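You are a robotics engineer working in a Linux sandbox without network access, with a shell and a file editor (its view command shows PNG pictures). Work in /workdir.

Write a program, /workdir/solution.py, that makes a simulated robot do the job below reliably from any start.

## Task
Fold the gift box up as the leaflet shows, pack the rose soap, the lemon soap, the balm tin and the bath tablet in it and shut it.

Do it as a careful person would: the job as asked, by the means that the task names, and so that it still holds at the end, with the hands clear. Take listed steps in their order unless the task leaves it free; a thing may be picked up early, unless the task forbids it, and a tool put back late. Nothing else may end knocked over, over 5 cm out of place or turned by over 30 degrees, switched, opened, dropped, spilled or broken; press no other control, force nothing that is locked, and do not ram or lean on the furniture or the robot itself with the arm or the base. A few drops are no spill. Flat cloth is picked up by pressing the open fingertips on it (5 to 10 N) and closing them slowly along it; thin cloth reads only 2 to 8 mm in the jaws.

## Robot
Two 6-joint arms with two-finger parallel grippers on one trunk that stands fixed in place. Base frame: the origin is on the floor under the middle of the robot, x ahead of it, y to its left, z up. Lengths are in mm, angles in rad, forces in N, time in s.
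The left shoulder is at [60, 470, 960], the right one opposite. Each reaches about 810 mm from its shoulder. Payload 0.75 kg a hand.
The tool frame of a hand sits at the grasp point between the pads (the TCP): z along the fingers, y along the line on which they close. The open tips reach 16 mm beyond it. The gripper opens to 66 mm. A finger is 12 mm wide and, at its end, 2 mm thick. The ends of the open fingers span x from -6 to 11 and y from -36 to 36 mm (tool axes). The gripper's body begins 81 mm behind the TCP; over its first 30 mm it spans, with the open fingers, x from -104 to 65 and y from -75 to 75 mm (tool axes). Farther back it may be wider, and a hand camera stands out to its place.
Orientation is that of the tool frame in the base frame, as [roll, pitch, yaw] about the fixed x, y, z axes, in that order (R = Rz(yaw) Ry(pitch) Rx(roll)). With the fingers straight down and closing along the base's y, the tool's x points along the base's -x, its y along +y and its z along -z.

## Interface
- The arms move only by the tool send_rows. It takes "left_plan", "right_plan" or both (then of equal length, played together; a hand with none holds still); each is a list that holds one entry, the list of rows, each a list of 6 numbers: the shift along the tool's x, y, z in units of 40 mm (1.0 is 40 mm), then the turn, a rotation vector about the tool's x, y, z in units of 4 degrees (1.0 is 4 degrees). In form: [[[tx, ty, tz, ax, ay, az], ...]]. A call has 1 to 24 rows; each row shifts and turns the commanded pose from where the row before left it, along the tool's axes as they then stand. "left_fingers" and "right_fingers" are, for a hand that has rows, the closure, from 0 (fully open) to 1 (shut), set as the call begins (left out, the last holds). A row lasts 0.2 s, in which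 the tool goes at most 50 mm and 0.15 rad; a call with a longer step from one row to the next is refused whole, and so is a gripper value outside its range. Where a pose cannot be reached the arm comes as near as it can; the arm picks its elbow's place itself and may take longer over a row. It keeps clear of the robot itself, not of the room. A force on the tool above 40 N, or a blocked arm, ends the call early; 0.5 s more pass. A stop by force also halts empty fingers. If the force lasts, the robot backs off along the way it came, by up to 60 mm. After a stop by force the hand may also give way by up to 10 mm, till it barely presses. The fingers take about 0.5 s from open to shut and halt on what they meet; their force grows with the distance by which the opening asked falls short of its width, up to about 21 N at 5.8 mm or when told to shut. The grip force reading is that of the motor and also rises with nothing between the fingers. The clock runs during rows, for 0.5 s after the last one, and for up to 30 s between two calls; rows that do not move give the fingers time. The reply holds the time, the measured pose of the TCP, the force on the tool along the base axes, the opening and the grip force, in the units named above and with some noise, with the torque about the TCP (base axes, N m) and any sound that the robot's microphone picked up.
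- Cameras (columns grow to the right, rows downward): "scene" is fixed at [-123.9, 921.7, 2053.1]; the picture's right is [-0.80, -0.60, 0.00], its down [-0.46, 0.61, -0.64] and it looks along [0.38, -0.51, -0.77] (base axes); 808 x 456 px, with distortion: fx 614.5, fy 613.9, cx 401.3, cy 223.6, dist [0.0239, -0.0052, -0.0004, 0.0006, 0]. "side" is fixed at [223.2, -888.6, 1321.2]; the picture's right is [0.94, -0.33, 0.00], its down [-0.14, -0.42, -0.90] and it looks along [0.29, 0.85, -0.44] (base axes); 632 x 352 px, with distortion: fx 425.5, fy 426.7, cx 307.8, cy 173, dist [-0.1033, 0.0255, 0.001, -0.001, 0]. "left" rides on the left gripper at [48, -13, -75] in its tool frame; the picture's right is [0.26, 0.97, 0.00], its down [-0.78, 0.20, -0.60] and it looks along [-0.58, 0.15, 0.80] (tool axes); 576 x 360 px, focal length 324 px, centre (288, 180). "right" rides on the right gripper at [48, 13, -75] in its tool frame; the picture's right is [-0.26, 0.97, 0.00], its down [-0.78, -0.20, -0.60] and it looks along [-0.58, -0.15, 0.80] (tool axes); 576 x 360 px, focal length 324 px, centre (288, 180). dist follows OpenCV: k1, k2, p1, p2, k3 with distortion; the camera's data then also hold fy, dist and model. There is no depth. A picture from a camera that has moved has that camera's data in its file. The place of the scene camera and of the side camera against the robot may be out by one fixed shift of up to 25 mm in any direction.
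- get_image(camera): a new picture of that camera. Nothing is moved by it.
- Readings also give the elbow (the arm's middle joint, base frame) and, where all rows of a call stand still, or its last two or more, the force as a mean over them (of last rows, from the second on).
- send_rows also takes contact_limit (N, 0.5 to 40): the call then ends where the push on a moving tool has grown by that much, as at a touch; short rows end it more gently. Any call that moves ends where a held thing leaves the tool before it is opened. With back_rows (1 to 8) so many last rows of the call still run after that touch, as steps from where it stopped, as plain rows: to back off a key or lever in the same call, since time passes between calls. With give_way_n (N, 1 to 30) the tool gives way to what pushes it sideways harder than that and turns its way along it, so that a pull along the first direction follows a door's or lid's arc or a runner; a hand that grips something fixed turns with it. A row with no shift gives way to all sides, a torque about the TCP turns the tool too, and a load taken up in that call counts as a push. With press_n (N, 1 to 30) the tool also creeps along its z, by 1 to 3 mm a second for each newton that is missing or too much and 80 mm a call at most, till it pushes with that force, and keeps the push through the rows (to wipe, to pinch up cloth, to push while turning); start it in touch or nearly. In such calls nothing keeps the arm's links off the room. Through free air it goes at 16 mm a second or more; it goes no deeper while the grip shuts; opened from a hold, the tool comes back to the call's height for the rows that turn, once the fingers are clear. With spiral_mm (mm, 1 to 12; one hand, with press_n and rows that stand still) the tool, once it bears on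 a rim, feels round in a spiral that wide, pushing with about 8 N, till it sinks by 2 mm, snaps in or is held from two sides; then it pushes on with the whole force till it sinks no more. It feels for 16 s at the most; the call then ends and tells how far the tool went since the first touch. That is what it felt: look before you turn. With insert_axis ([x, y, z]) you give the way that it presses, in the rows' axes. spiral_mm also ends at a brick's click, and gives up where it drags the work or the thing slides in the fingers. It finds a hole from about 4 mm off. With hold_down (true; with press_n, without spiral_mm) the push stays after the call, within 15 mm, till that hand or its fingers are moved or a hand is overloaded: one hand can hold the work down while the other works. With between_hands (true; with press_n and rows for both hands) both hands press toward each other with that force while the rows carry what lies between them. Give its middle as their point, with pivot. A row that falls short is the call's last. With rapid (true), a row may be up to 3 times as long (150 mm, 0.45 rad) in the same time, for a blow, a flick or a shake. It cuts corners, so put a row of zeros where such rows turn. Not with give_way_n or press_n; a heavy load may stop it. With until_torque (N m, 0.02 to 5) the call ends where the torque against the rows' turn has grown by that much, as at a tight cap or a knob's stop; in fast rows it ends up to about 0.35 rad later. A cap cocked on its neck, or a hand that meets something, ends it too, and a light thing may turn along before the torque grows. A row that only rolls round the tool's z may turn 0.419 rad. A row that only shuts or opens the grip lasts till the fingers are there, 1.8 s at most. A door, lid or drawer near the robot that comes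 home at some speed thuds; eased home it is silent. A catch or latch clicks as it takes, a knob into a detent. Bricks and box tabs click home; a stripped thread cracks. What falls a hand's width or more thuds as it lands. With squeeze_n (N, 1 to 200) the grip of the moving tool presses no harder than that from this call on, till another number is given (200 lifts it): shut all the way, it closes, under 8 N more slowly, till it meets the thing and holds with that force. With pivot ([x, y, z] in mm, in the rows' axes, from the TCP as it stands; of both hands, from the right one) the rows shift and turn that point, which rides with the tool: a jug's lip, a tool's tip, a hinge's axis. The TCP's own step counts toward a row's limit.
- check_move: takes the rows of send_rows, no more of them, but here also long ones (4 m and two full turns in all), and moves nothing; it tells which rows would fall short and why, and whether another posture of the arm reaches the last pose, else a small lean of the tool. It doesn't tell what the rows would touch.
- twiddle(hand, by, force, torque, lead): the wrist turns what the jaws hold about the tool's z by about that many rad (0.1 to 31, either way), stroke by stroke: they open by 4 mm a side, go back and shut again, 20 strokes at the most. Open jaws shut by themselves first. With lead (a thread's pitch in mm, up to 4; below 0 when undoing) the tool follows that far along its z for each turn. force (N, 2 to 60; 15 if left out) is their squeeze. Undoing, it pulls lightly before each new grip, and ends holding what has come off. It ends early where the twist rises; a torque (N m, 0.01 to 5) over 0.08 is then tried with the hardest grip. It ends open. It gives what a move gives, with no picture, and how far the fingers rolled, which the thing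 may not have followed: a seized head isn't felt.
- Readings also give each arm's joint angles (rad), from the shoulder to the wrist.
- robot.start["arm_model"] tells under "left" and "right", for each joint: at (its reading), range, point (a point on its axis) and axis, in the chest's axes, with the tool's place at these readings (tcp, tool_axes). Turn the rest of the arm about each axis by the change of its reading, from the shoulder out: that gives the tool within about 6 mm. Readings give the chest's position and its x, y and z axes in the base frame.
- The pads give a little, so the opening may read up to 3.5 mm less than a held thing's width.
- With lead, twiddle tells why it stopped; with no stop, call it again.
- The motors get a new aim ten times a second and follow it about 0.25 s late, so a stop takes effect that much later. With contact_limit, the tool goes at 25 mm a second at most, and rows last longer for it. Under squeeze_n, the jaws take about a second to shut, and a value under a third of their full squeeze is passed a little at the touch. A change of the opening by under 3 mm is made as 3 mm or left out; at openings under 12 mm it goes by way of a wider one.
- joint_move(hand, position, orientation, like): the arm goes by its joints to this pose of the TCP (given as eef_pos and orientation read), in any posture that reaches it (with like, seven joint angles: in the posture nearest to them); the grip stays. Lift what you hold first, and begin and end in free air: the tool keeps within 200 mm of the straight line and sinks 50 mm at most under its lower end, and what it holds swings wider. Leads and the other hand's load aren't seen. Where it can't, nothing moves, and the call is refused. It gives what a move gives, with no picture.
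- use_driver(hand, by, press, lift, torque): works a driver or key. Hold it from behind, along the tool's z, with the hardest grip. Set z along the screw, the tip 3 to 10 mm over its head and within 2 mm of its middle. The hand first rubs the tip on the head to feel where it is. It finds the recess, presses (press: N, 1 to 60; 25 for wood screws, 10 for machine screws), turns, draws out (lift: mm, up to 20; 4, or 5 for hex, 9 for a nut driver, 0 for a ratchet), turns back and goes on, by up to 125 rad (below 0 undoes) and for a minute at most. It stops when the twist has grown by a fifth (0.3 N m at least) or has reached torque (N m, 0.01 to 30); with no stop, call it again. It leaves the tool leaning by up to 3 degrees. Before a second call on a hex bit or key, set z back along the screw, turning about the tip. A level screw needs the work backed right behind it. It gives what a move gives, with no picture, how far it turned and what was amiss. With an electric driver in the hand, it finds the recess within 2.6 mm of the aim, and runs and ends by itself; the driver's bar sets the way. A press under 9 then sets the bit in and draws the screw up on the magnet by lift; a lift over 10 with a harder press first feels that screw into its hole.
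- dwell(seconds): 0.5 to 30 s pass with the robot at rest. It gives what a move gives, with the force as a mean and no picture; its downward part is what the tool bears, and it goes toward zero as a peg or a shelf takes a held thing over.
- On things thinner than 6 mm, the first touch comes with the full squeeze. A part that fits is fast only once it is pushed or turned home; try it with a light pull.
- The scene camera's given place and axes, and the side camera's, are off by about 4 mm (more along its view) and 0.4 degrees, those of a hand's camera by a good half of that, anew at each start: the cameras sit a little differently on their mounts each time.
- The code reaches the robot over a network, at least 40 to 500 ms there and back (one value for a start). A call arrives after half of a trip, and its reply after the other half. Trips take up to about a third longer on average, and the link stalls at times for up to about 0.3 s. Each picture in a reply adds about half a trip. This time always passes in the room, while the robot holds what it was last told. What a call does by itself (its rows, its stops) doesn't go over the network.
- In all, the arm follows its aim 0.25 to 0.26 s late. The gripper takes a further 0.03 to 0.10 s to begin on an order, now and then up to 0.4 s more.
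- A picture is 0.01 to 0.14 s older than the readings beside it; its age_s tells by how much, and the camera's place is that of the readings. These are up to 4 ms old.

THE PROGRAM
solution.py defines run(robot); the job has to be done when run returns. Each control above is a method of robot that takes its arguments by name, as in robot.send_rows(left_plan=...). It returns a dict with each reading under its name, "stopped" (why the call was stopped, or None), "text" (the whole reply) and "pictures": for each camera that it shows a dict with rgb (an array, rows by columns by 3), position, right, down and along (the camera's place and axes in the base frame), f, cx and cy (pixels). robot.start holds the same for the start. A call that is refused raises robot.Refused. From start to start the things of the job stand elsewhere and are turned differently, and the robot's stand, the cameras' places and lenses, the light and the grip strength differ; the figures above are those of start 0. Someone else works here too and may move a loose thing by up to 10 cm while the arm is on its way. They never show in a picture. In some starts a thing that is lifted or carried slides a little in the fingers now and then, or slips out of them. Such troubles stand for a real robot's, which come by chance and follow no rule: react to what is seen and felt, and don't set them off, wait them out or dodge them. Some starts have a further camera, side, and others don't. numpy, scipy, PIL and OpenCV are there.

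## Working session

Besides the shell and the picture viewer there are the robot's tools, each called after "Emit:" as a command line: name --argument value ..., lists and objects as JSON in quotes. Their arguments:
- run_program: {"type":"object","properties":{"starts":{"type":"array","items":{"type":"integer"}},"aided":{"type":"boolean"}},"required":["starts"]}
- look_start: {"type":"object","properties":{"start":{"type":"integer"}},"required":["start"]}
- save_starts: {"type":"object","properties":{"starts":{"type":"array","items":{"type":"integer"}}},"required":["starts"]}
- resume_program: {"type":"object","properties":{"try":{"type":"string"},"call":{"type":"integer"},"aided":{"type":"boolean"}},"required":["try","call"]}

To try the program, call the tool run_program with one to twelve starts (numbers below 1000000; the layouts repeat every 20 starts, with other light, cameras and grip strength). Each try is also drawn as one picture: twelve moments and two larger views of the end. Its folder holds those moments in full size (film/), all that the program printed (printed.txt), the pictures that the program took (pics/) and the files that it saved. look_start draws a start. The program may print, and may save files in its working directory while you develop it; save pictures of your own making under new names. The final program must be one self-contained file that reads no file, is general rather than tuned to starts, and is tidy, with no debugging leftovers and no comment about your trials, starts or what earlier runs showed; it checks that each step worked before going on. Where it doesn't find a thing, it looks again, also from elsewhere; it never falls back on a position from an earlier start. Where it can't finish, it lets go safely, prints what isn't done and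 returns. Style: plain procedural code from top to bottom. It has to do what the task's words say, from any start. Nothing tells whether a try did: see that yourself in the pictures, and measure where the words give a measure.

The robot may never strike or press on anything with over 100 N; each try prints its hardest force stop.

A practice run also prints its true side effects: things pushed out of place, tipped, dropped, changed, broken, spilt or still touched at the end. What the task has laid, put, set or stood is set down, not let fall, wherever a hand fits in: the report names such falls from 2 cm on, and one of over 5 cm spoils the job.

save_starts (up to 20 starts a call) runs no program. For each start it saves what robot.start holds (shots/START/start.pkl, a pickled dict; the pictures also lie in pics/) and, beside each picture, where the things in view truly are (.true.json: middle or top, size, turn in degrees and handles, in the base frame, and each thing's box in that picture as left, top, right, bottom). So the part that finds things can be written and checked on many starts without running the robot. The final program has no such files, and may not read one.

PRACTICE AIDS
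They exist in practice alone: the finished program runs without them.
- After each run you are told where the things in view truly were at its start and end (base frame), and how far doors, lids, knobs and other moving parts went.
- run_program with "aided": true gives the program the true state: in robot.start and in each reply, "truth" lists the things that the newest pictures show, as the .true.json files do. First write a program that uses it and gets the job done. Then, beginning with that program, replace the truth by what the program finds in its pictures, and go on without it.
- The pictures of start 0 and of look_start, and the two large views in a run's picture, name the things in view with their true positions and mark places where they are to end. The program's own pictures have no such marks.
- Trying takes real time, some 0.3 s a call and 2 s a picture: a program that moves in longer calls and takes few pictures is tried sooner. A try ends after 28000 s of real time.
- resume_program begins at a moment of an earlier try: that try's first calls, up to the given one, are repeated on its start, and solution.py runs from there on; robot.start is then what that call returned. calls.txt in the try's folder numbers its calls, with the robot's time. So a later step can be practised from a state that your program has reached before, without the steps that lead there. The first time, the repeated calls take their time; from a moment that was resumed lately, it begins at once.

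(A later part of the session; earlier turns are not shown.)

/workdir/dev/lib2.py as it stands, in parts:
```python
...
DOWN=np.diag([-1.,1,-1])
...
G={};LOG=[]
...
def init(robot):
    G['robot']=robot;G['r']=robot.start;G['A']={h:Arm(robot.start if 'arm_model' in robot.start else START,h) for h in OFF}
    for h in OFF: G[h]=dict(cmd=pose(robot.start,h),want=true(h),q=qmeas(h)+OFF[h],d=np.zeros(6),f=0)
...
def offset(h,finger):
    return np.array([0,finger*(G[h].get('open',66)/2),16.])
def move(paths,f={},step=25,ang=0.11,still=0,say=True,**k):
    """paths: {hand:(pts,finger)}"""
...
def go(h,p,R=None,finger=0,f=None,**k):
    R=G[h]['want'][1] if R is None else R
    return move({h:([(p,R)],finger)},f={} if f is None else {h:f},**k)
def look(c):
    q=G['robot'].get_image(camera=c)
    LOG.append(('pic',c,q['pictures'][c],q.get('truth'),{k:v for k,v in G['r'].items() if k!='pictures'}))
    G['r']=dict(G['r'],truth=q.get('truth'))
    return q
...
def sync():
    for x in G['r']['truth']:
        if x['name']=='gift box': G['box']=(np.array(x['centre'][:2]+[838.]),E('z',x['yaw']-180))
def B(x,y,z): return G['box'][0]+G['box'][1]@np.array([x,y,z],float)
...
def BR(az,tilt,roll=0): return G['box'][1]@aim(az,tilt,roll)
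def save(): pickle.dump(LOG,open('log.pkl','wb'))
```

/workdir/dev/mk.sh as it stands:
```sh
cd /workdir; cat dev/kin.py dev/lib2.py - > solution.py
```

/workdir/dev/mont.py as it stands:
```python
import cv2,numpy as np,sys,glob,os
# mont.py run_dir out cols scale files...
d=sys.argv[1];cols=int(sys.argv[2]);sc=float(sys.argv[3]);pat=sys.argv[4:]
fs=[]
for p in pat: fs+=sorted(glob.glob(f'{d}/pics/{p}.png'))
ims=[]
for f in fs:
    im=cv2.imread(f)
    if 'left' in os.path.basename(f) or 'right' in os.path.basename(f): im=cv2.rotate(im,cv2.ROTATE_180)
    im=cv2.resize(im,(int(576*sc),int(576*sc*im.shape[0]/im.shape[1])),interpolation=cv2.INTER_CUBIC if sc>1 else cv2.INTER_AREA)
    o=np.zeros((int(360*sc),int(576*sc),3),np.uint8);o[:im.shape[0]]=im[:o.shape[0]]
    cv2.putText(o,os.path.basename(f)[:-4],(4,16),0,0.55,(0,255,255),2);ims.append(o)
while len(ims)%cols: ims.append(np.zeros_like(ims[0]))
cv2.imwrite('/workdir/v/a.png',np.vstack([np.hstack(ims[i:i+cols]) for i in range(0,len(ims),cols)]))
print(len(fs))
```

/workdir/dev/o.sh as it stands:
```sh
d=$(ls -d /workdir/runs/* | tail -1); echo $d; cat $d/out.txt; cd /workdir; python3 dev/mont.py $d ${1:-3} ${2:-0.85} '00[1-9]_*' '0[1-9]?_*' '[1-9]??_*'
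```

View /workdir/v/a.png

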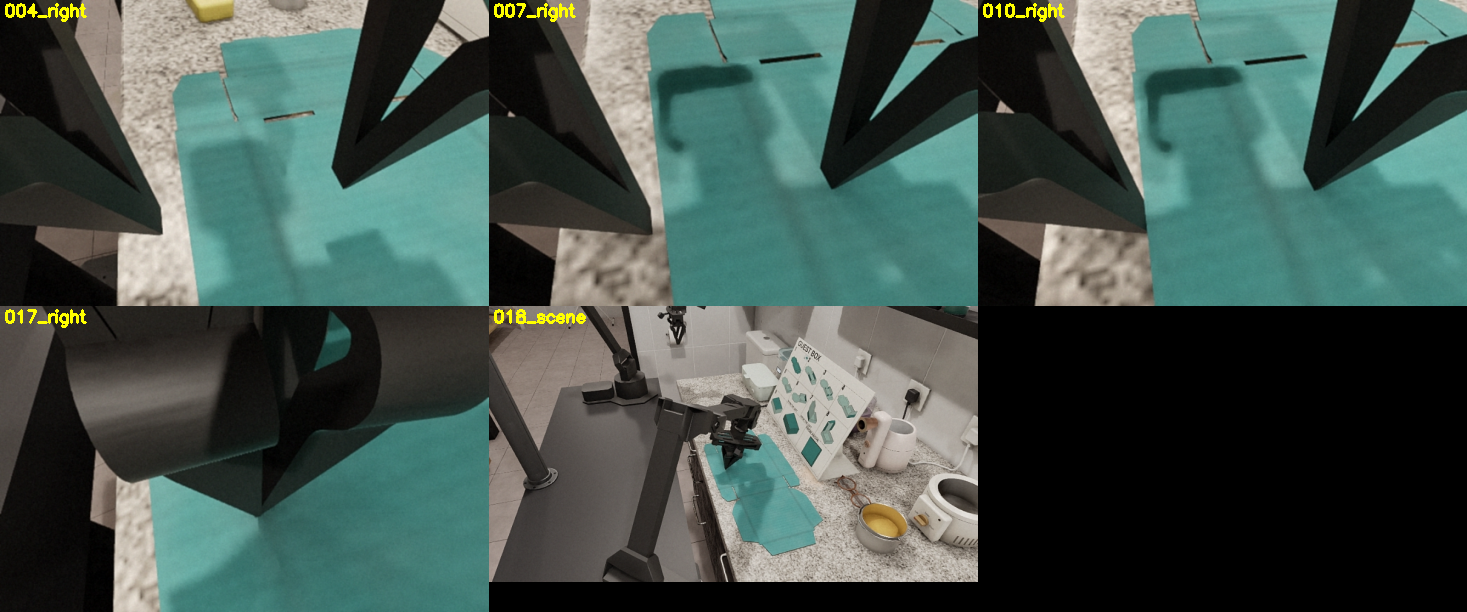

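```bash
cd /workdir; sh dev/mk.sh <<'E'
def run(robot):
    init(robot);sync()
    go('left',[260,380,1080],DOWN)
    h='right';R=BR(0,2.5,-90)
    go(h,B(-58,0,50),R,finger=-1,f=0)
    go(h,B(-58,0,6),R,finger=-1,step=8)
    go(h,B(-58,0,-7),R,finger=-1,step=3)
    move({h:([(B(-58,0,-7),R)],-1)},still=4,right_fingers=1,squeeze_n=12)
    for t in (-8,-14,-20,-25):
        G[h]['open']=G['r'][h+'_opening']
        p,Rr=G[h]['want'];a=p+Rr@offset(h,-1);a[2]=831
        go(h,a,BR(0,t,-90),finger=-1,ang=0.04);look(h)
    go(h,B(-76,0,-3),BR(0,0,-90),finger=-1,ang=0.04);look(h)
    go(h,B(-76,0,8),BR(0,0,-90),f=0,still=4);look(h)
    look('scene')
    save()
E
```

```text
(no output)
```

Emit:
run_program --starts '[5]' --aided true

```text
start 5: the program ran to its end; ended at 29 s after 18 calls; force stops 0; side effects: none; picture: runs/011_start5/film.png
truly, at the start (base frame, mm): gift box middle [410.0, -100.0, 839.0], turned 180.0 degrees; rose soap middle [441.0, 216.0, 847.0], turned -105.0 degrees; gift box inside top [410.0, -102.0, 841.0], turned 180.0 degrees; lemon soap middle [341.0, 139.0, 847.0], turned -80.0 degrees; balm tin middle [426.0, 142.0, 847.0], turned -7.0 degrees; bath tablet middle [355.0, 224.0, 847.0], turned -4.0 degrees; gift box right front ear middle [312.0, 5.0, 839.0], turned to -0.0 degrees (shut 90.0, open 0.0); gift box right side middle [312.0, -100.0, 839.0], turned to 0.0 degrees (shut 90.0, open 0.0); gift box front wall middle [410.0, 3.0, 839.0], turned to -0.0 degrees (shut 90.0, open 0.0); gift box wall top middle [410.0, 28.0, 839.0], turned to 0.0 degrees (shut 90.0, open 0.0); gift box inner wall middle [410.0, 52.0, 839.0], turned to 0.0 degrees (shut 90.0, open 0.0); gift box right back ear middle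 [312.0, -203.0, 839.0], turned to 0.0 degrees (shut 90.0, open 0.0); UV steriliser start button middle [543.0, 300.0, 868.0], slid to -0.0 (shut 0.0, open 2.0); gift box back wall middle [410.0, -204.0, 839.0], turned to -0.0 degrees (shut 90.0, open 0.0); gift box left front ear middle [508.0, 5.0, 839.0], turned to -0.0 degrees (shut 90.0, open 0.0); gift box left side middle [508.0, -100.0, 839.0], turned to 0.0 degrees (shut 90.0, open 0.0)
truly, at the end (base frame, mm): gift box middle [388.0, -97.0, 840.0], turned -177.0 degrees; rose soap middle [441.0, 216.0, 847.0], turned -105.0 degrees; gift box inside top [388.0, -99.0, 841.0], turned -177.0 degrees; lemon soap middle [341.0, 139.0, 847.0], turned -80.0 degrees; balm tin middle [426.0, 142.0, 847.0], turned -7.0 degrees; bath tablet middle [355.0, 224.0, 847.0], turned -4.0 degrees; gift box right side middle [290.0, -102.0, 843.0], turned to 8.2 degrees (shut 90.0, open 0.0); gift box right back ear middle [295.0, -204.0, 843.0], turned to 0.0 degrees (shut 90.0, open 0.0); gift box back wall middle [393.0, -200.0, 840.0], turned to -0.0 degrees (shut 90.0, open 0.0); gift box front wall middle [383.0, 6.0, 840.0], turned to 0.0 degrees (shut 90.0, open 0.0); gift box right front ear middle [286.0, 4.0, 843.0], turned to 0.0 degrees (shut 90.0, open 0.0); gift box wall top middle [382.0, 31.0, 840.0], turned to -0.0 degrees (shut 90.0, open 0.0); gift box left side middle [486.0, -93.0, 840.0], turned to 0.0 degrees (shut 90.0, open 0.0); gift box inner wall middle [381.0, 55.0, 840.0], turned to -0.0 degrees (shut 90.0, open 0.0); gift box left back ear middle [490.0, -195.0, 840.0], turned to 0.0 degrees (shut 90.0, open 0.0); gift box left front ear middle [481.0, 12.0, 840.0], turned to 0.0 degrees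 (shut 90.0, open 0.0)
truly, parts that move: gift box right front ear turns from 90 (shut) to 0 (open) degrees: -0 at the start, -0 to -0 on the way, 0 at the end; gift box right side turns from 90 (shut) to 0 (open) degrees: 0 at the start, 0 to 21.5 on the way, 8.2 at the end; gift box front wall turns from 90 (shut) to 0 (open) degrees: -0 at the start, -0 to 0.1 on the way, 0 at the end; gift box wall top turns from 90 (shut) to 0 (open) degrees: 0 at the start, 0 to 0 on the way, -0 at the end; gift box inner wall turns from 90 (shut) to 0 (open) degrees: 0 at the start, 0 to 0 on the way, -0 at the end; gift box right back ear turns from 90 (shut) to 0 (open) degrees: 0 at the start, 0 to 0 on the way, 0 at the end; UV steriliser start button slides from 0 (shut) to 2 (open) mm: -0 at the start, -0 to -0 on the way, -0 at the end; gift box back wall turns from 90 (shut) to 0 (open) degrees: -0 at the start, -0 to -0 on the way, -0 at the end
```

```bash
cd /workdir; sh dev/o.sh
```

```text
/workdir/runs/011_start5
 l [-150.  480.  242.] err [ 2.4 -3.2 -7.7] F [ 1. -1.  2.] op 66.0  | 410,-100,839 y0 t0 
 r [-58.   0.  50.] err [0.1 1.2 0.1] F [0. 0. 1.] op 66.0  | 410,-100,839 y0 t0 
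 r [-58.   0.   6.] err [0.9 1.7 0.9] F [1. 0. 1.] op 66.0  | 410,-100,839 y0 t0 
 r [-58.   0.  -7.] err [ 1.2  1.7 10.9] F [-3. -4. 20.] op 66.0  | 410,-100,839 y0 t0 
 r [-58.   0.  -7.] err [-2.1  1.6 10.9] F [-5. -5. 19.] op 57.1  | 408,-100,839 y0 t0 
 r [-62.4   0.   -7. ] err [ 0.1  4.1 10.7] F [-6. -7. 14.] op 55.4  | 410,-98,839 y0 t0 rs=13 
 r [-63.3   0.   -7. ] err [ 0.4  4.3 10.8] F [-4. -3. 14.] op 54.8  | 410,-98,839 y0 t0 rs=22 
 r [-63.6   0.   -7. ] err [3.6 5.  9. ] F [-3. -1.  9.] op 41.2  | 410,-98,839 y0 t0 rs=8 
 r [-70.   0.  -7.] err [6.6 2.8 6.6] F [-1. -2.  6.] op 17.6  | 405,-98,839 y1 t0 rs=8 
 r [-76.   0.  -3.] err [7.7 0.5 6.9] F [4. 3. 4.] op 0.0  | 397,-98,839 y2 t0 rs=8 
 r [-76.   0.   8.] err [ 3.4 -1.4 -0.9] F [-2. -3.  1.] op 66.0  | 388,-97,840 y3 t0 rs=8 
7
```

View /workdir/v/a.png

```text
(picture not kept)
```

```bash
cd /workdir; sh dev/mk.sh <<'E'
def run(robot):
    init(robot);sync()
    go('left',[260,380,1080],DOWN,say=False)
    h='right';R=BR(0,2.5,-90)
    go(h,B(-58,0,50),R,finger=-1,f=0,say=False)
    go(h,B(-58,0,6),R,finger=-1,step=8,say=False)
    go(h,B(-58,0,-7),R,finger=-1,step=3,say=False)
    move({h:([(B(-58,0,-7),R)],-1)},still=4,right_fingers=1,squeeze_n=12)
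    G[h]['open']=G['r'][h+'_opening']
    p,Rr=G[h]['want'];a=p+Rr@offset(h,-1);a[2]=831
    go(h,a,BR(0,-16,-90),finger=-1,ang=0.05)
    go(h,a+[0,0,12],finger=-1,step=4)
    go(h,B(-58,0,30),R,finger=-1,f=0);look(h);sync()
    # second pinch
    go(h,B(-58,0,6),R,finger=-1,step=8)
    go(h,B(-58,0,-4),R,finger=-1,step=3);look(h)
    move({h:([(B(-58,0,-4),R)],-1)},still=4,right_fingers=1,squeeze_n=12)
    for t in (-8,-16,-24):
        G[h]['open']=G['r'][h+'_opening']
        p,Rr=G[h]['want'];a=p+Rr@offset(h,-1);a[2]=834
        go(h,a,BR(0,t,-90),finger=-1,ang=0.04);look(h)
    go(h,B(-76,0,2),BR(0,0,-90),finger=0,ang=0.04);look(h)
    go(h,B(-76,0,20),BR(0,0,-90),f=0,still=4);look(h)
    look('scene')
    save()
E
```

```text
(no output)
```

Emit:
run_program --starts '[5]' --aided true

```text
start 5: the program ran to its end; ended at 42 s after 24 calls; force stops 0; side effects: none; picture: runs/012_start5/film.png
truly, at the start (base frame, mm): gift box middle [410.0, -100.0, 839.0], turned 180.0 degrees; rose soap middle [441.0, 216.0, 847.0], turned -105.0 degrees; gift box inside top [410.0, -102.0, 841.0], turned 180.0 degrees; lemon soap middle [341.0, 139.0, 847.0], turned -80.0 degrees; balm tin middle [426.0, 142.0, 847.0], turned -7.0 degrees; bath tablet middle [355.0, 224.0, 847.0], turned -4.0 degrees; gift box right front ear middle [312.0, 5.0, 839.0], turned to -0.0 degrees (shut 90.0, open 0.0); gift box right side middle [312.0, -100.0, 839.0], turned to 0.0 degrees (shut 90.0, open 0.0); gift box front wall middle [410.0, 3.0, 839.0], turned to -0.0 degrees (shut 90.0, open 0.0); gift box wall top middle [410.0, 28.0, 839.0], turned to 0.0 degrees (shut 90.0, open 0.0); gift box inner wall middle [410.0, 52.0, 839.0], turned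 to 0.0 degrees (shut 90.0, open 0.0); gift box right back ear middle [312.0, -203.0, 839.0], turned to 0.0 degrees (shut 90.0, open 0.0); UV steriliser start button middle [543.0, 300.0, 868.0], slid to -0.0 (shut 0.0, open 2.0); gift box back wall middle [410.0, -204.0, 839.0], turned to -0.0 degrees (shut 90.0, open 0.0); gift box left front ear middle [508.0, 5.0, 839.0], turned to -0.0 degrees (shut 90.0, open 0.0); gift box left side middle [508.0, -100.0, 839.0], turned to 0.0 degrees (shut 90.0, open 0.0)
truly, at the end (base frame, mm): gift box middle [407.0, -94.0, 840.0], turned -179.0 degrees; rose soap middle [441.0, 216.0, 847.0], turned -105.0 degrees; gift box inside top [407.0, -95.0, 841.0], turned -179.0 degrees; lemon soap middle [341.0, 139.0, 847.0], turned -80.0 degrees; balm tin middle [426.0, 142.0, 847.0], turned -7.0 degrees; bath tablet middle [355.0, 224.0, 847.0], turned -4.0 degrees; gift box right side middle [309.0, -96.0, 842.0], turned to 7.8 degrees (shut 90.0, open 0.0); gift box right back ear middle [312.0, -199.0, 842.0], turned to 0.0 degrees (shut 90.0, open 0.0); gift box right front ear middle [306.0, 9.0, 842.0], turned to 0.0 degrees (shut 90.0, open 0.0); gift box back wall middle [409.0, -197.0, 840.0], turned to -0.0 degrees (shut 90.0, open 0.0); gift box front wall middle [404.0, 10.0, 840.0], turned to 0.0 degrees (shut 90.0, open 0.0); gift box wall top middle [404.0, 34.0, 840.0], turned to -0.0 degrees (shut 90.0, open 0.0); gift box inner wall middle [403.0, 59.0, 840.0], turned to -0.0 degrees (shut 90.0, open 0.0); gift box left side middle [505.0, -91.0, 840.0], turned to 0.0 degrees (shut 90.0, open 0.0); gift box left back ear middle [507.0, -194.0, 840.0], turned to 0.0 degrees (shut 90.0, open 0.0); gift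 box left front ear middle [502.0, 14.0, 840.0], turned to 0.0 degrees (shut 90.0, open 0.0)
truly, parts that move: gift box right front ear turns from 90 (shut) to 0 (open) degrees: -0 at the start, -0 to -0 on the way, 0 at the end; gift box right side turns from 90 (shut) to 0 (open) degrees: 0 at the start, 0 to 30.4 on the way, 7.8 at the end; gift box front wall turns from 90 (shut) to 0 (open) degrees: -0 at the start, -0 to -0 on the way, 0 at the end; gift box wall top turns from 90 (shut) to 0 (open) degrees: 0 at the start, 0 to 0 on the way, -0 at the end; gift box inner wall turns from 90 (shut) to 0 (open) degrees: 0 at the start, 0 to 0 on the way, -0 at the end; gift box right back ear turns from 90 (shut) to 0 (open) degrees: 0 at the start, 0 to 0 on the way, 0 at the end; UV steriliser start button slides from 0 (shut) to 2 (open) mm: -0 at the start, -0 to -0 on the way, -0 at the end; gift box back wall turns from 90 (shut) to 0 (open) degrees: -0 at the start, -0 to -0 on the way, -0 at the end
```

```bash
cd /workdir; sh dev/o.sh 4 0.6
```

```text
/workdir/runs/012_start5
 r [-58.   0.  -7.] err [-2.2  1.8 10.7] F [-6. -4. 20.] op 57.8  | 407,-100,839 y0 t0 
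 r [-62.1   0.   -7. ] err [-0.   4.7 11. ] F [-6. -4. 12.] op 54.4  | 410,-98,839 y0 t0 rs=24 
 r [-62.1   0.    5. ] err [ 1.4  0.3 -0.2] F [ 0. -0. -1.] op 38.4  | 411,-98,840 y0 t0 rs=6 
 r [-58.   0.  30.] err [-0.2  2.1  1.8] F [ 2.  4. -1.] op 66.0  | 411,-98,840 y0 t0 rs=6 
 r [-58.   0.   6.] err [0.8 1.3 1.6] F [1. 1. 1.] op 66.0  | 411,-98,840 y0 t0 rs=6 
 r [-58.   0.  -4.] err [0.8 1.3 8.1] F [-1. -4. 16.] op 66.0  | 411,-98,840 y0 t0 rs=6 
 r [-58.   0.  -4.] err [-2.3  2.5  7.8] F [-4. -4. 15.] op 55.0  | 409,-97,839 y0 t0 rs=6 
 r [-63.5   0.   -4. ] err [-0.8  4.3  7.5] F [-6. -4. 11.] op 52.4  | 411,-96,839 y0 t0 rs=20 
 r [-64.8   0.   -4. ] err [-2.8  5.4  7.1] F [-5. -4. 11.] op 43.9  | 414,-96,839 y-1 t0 rs=25 
 r [-68.9   0.   -4. ] err [-3.   6.   7.4] F [-5. -4.  9.] op 40.5  | 416,-96,839 y-1 t0 rs=30 
 r [-76.   0.   2.] err [0.2 2.9 3.2] F [2. 4. 1.] op 0.0  | 422,-96,839 y-1 t0 rs=8 
 r [-76.   0.  20.] err [-0.1  0.8  0.8] F [ 0.  0. -2.] op 65.8  | 407,-94,840 y1 t0 rs=8 
8
```

View /workdir/v/a.png

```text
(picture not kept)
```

```bash
cd /workdir; cat > dev/ops2.py <<'E'
def prelift(h,x,y,az,roll,fa,tilt=-16,sq=12,press=10):
    """az: direction from flap edge toward base"""
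    R=BR(az,2.5,roll)
    go(h,B(x,y,45),R,finger=fa,f=0,say=False)
    go(h,B(x,y,6),R,finger=fa,step=10,say=False)
    go(h,B(x,y,3-press),R,finger=fa,step=4,say=False)
    move({h:([(B(x,y,3-press),R)],fa)},still=3,squeeze_n=sq,**{h+'_fingers':1})
    G[h]['open']=G['r'][h+'_opening']
    p,Rr=G[h]['want'];a=p+Rr@offset(h,fa);a[2]=841-press
    go(h,a,BR(az,tilt,roll),finger=fa,ang=0.05)
    go(h,a+[0,0,press+3],finger=fa,step=4,say=False)
    go(h,B(x,y,40),R,finger=fa,f=0);sync()
E
(cat dev/ops2.py; cat <<'E'
def run(robot):
    init(robot);sync()
    go('left',[260,380,1080],DOWN,say=False)
    h='right';look(h)
    prelift(h,-58,0,0,-90,-1)
    R=BR(0,35,-90)
    go(h,B(-135,-55,40),R,finger=1)
    go('left',B(40,65,80),BR(-65,42),f=1,say=False)
    go('left',B(40,65,-14),step=15);look(h);sync()
    def arc(a,r=36):
        a=np.radians(a);return B(-76.5-r*np.cos(a)-1.5*np.sin(a),-55,1.5+r*np.sin(a)-1.5*np.cos(a))
    go(h,B(-128,-55,2.5),R,finger=1,step=8)
    go(h,B(-110,-55,2.5),R,finger=1,step=4);look(h)
    cur=5
    for a in (20,40,60,80,95,110,125):
        move({h:([(arc(t),R) for t in np.arange(cur,a+1,5)],1)},step=8)
        move({h:([(arc(t),R) for t in np.arange(a,max(a-60,4),-5)],1)},step=8);cur=max(a-55,5)
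    look(h)
    for i in range(2): go(h,arc(cur),finger=1,still=20)
    look('scene')
    save()
E
) | sh dev/mk.sh
```

```text
(no output)
```

Emit:
run_program --starts '[5]' --aided true

```text
start 5: the program ran to its end; ended at 84 s after 34 calls; force stops 0; side effects: guest box is still touched; picture: runs/013_start5/film.png
truly, at the start (base frame, mm): gift box middle [410.0, -100.0, 839.0], turned 180.0 degrees; rose soap middle [441.0, 216.0, 847.0], turned -105.0 degrees; gift box inside top [410.0, -102.0, 841.0], turned 180.0 degrees; lemon soap middle [341.0, 139.0, 847.0], turned -80.0 degrees; balm tin middle [426.0, 142.0, 847.0], turned -7.0 degrees; bath tablet middle [355.0, 224.0, 847.0], turned -4.0 degrees; gift box right front ear middle [312.0, 5.0, 839.0], turned to -0.0 degrees (shut 90.0, open 0.0); gift box right side middle [312.0, -100.0, 839.0], turned to 0.0 degrees (shut 90.0, open 0.0); gift box front wall middle [410.0, 3.0, 839.0], turned to -0.0 degrees (shut 90.0, open 0.0); gift box wall top middle [410.0, 28.0, 839.0], turned to 0.0 degrees (shut 90.0, open 0.0); gift box inner wall middle [410.0, 52.0, 839.0], turned to 0.0 degrees (shut 90.0, open 0.0); gift box right back ear middle [312.0, -203.0, 839.0], turned to 0.0 degrees (shut 90.0, open 0.0); UV steriliser start button middle [543.0, 300.0, 868.0], slid to -0.0 (shut 0.0, open 2.0); gift box back wall middle [410.0, -204.0, 839.0], turned to -0.0 degrees (shut 90.0, open 0.0); gift box left front ear middle [508.0, 5.0, 839.0], turned to -0.0 degrees (shut 90.0, open 0.0); gift box left side middle [508.0, -100.0, 839.0], turned to 0.0 degrees (shut 90.0, open 0.0)
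truly, at the end (base frame, mm): gift box middle [417.0, -103.0, 839.0], turned -179.0 degrees; rose soap middle [441.0, 216.0, 847.0], turned -105.0 degrees; gift box inside top [417.0, -104.0, 841.0], turned -179.0 degrees; lemon soap middle [341.0, 139.0, 847.0], turned -80.0 degrees; balm tin middle [426.0, 142.0, 847.0], turned -7.0 degrees; bath tablet middle [355.0, 224.0, 847.0], turned -4.0 degrees; gift box front wall middle [414.0, 1.0, 840.0], turned to 1.1 degrees (shut 90.0, open 0.0); gift box wall top middle [413.0, 26.0, 840.0], turned to -0.0 degrees (shut 90.0, open 0.0); gift box left front ear middle [512.0, 5.0, 840.0], turned to 1.3 degrees (shut 90.0, open 0.0); gift box right side middle [319.0, -105.0, 841.0], turned to 4.9 degrees (shut 90.0, open 0.0); gift box right back ear middle [321.0, -208.0, 841.0], turned to 0.0 degrees (shut 90.0, open 0.0); gift box inner wall middle [413.0, 50.0, 841.0], turned to -0.0 degrees (shut 90.0, open 0.0); gift box left side middle [515.0, -100.0, 840.0], turned to 0.0 degrees (shut 90.0, open 0.0); gift box back wall middle [419.0, -206.0, 839.0], turned to -0.0 degrees (shut 90.0, open 0.0); gift box right front ear middle [316.0, 0.0, 842.0], turned to 0.5 degrees (shut 90.0, open 0.0); gift box right lid wing middle [333.0, -309.0, 840.0], turned to 0.0 degrees (shut 90.0, open 0.0)
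truly, parts that move: gift box right front ear turns from 90 (shut) to 0 (open) degrees: -0 at the start, -0 to 0.5 on the way, 0.5 at the end; gift box right side turns from 90 (shut) to 0 (open) degrees: 0 at the start, 0 to 24.4 on the way, 4.9 at the end; gift box front wall turns from 90 (shut) to 0 (open) degrees: -0 at the start, -0 to 1.3 on the way, 1.1 at the end; gift box wall top turns from 90 (shut) to 0 (open) degrees: 0 at the start, 0 to 0 on the way, -0 at the end; gift box inner wall turns from 90 (shut) to 0 (open) degrees: 0 at the start, 0 to 0 on the way, -0 at the end; gift box right back ear turns from 90 (shut) to 0 (open) degrees: 0 at the start, 0 to 0 on the way, 0 at the end; UV steriliser start button slides from 0 (shut) to 2 (open) mm: -0 at the start, -0 to -0 on the way, -0 at the end; gift box back wall turns from 90 (shut) to 0 (open) degrees: -0 at the start, -1.1 to -0 on the way, -0 at the end
```

```bash
cd /workdir; sh dev/o.sh 3 0.7
```

```text
/workdir/runs/013_start5
 r [-58.   0.  -7.] err [-1.7  1.4 10.6] F [-6. -5. 20.] op 57.4  | 408,-100,839 y0 t0 
 r [-62.3   0.   -7. ] err [ 0.3  3.7 10.7] F [-5. -5. 12.] op 54.8  | 410,-98,839 y0 t0 rs=24 
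 r [-58.   0.  40.] err [-0.1  2.4  2.3] F [3. 3. 0.] op 65.5  | 411,-98,839 y0 t0 rs=6 
 r [-135.  -55.   40.] err [-0.6  3.4  1.6] F [ 1.  2. -1.] op 65.5  | 411,-98,839 y0 t0 rs=6 
 l [ 40.  65. -14.] err [ 3.4 -2.4 16.2] F [-3.  6. 12.] op 0.0  | 413,-100,839 y0 t0 rs=6 
 r [-128.   -55.     2.5] err [0.4 1.3 1.9] F [-0.  1.  1.] op 65.5  | 413,-100,839 y0 t0 rs=6 
 r [-110.   -55.     2.5] err [-3.9  0.8 -0.8] F [-4. -4. -0.] op 66.0  | 415,-101,840 y1 t0 rs=8 
 r [-110.8  -55.    12.4] err [-2.5 -0.6 -1.5] F [-1.  0. -3.] op 65.8  | 416,-102,841 y1 t1 fw=1 rs=12 lfe=1 bw=-1 
 r [-112.5  -55.     3.1] err [-0.9  2.1  0.5] F [ 0. -0.  1.] op 65.5  | 416,-102,840 y1 t0 fw=1 rs=8 lfe=1 
 r [-105.   -55.    23.5] err [-0.7  1.1  0.7] F [ 0. -0. -2.] op 65.5  | 416,-102,840 y2 t0 fw=1 rs=8 lfe=1 
 r [-112.5  -55.     3.1] err [0.5 2.1 2.3] F [ 0. -0.  4.] op 65.5  | 416,-102,839 y2 t0 fw=1 rs=1 lfe=1 
 r [-95.8 -55.   31.9] err [-1.2  1.3  0.2] F [ 0.  0. -3.] op 65.5  | 416,-102,839 y2 t0 fw=1 lfe=1 rs=5 
 r [-112.5  -55.     3.1] err [0.3 2.3 2.4] F [ 0. -0.  2.] op 65.5  | 416,-102,839 y2 t0 fw=1 rs=2 lfe=1 
 r [-84.2 -55.   36.7] err [-1.4  1.7  0. ] F [-2. -3. -1.] op 65.5  | 417,-102,839 y2 t0 fw=1 lfe=1 rs=5 
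 r [-109.8  -55.    15.4] err [0.1 1.8 1.3] F [1. 1. 1.] op 65.5  | 417,-102,839 y2 t0 fw=1 rs=5 lfe=1 
 r [-74.9 -55.   37.5] err [-0.7  1.1  0.6] F [-2. -2.  0.] op 65.5  | 417,-102,839 y1 t0 fw=1 lfe=1 rs=5 
 r [-105.   -55.    23.5] err [0.4 2.4 1.3] F [1. 0. 2.] op 65.5  | 417,-102,839 y1 t0 fw=1 rs=5 lfe=1 
 r [-65.6 -55.   35.8] err [-1.1  1.3 -0.3] F [-1. -2.  1.] op 65.5  | 417,-102,839 y1 t0 fw=1 lfe=1 rs=5 
 r [-98.4 -55.   30.1] err [-0.6  2.   1.6] F [ 1.  3. -1.] op 65.5  | 417,-102,839 y1 t0 fw=1 lfe=1 rs=5 
 r [-57.1 -55.   31.8] err [-1.7  1.4  0.1] F [-2. -2. -1.] op 65.5  | 417,-102,839 y1 t0 fw=1 lfe=1 rs=5 
 r [-90.2 -55.   34.8] err [-0.2  1.1  0.4] F [ 2.  3. -1.] op 65.5  | 417,-102,839 y1 t0 fw=1 lfe=1 rs=5 
 r [-90.2 -55.   34.8] err [-0.7  0.7  0.4] F [ 1.  2. -1.] op 65.5  | 417,-103,839 y1 t0 fw=1 lfe=1 rs=5 
 r [-90.2 -55.   34.8] err [-1.3  0.9  0.8] F [ 2.  1. -1.] op 65.5  | 417,-103,839 y1 t0 fw=1 lfe=1 rs=5 
5
```

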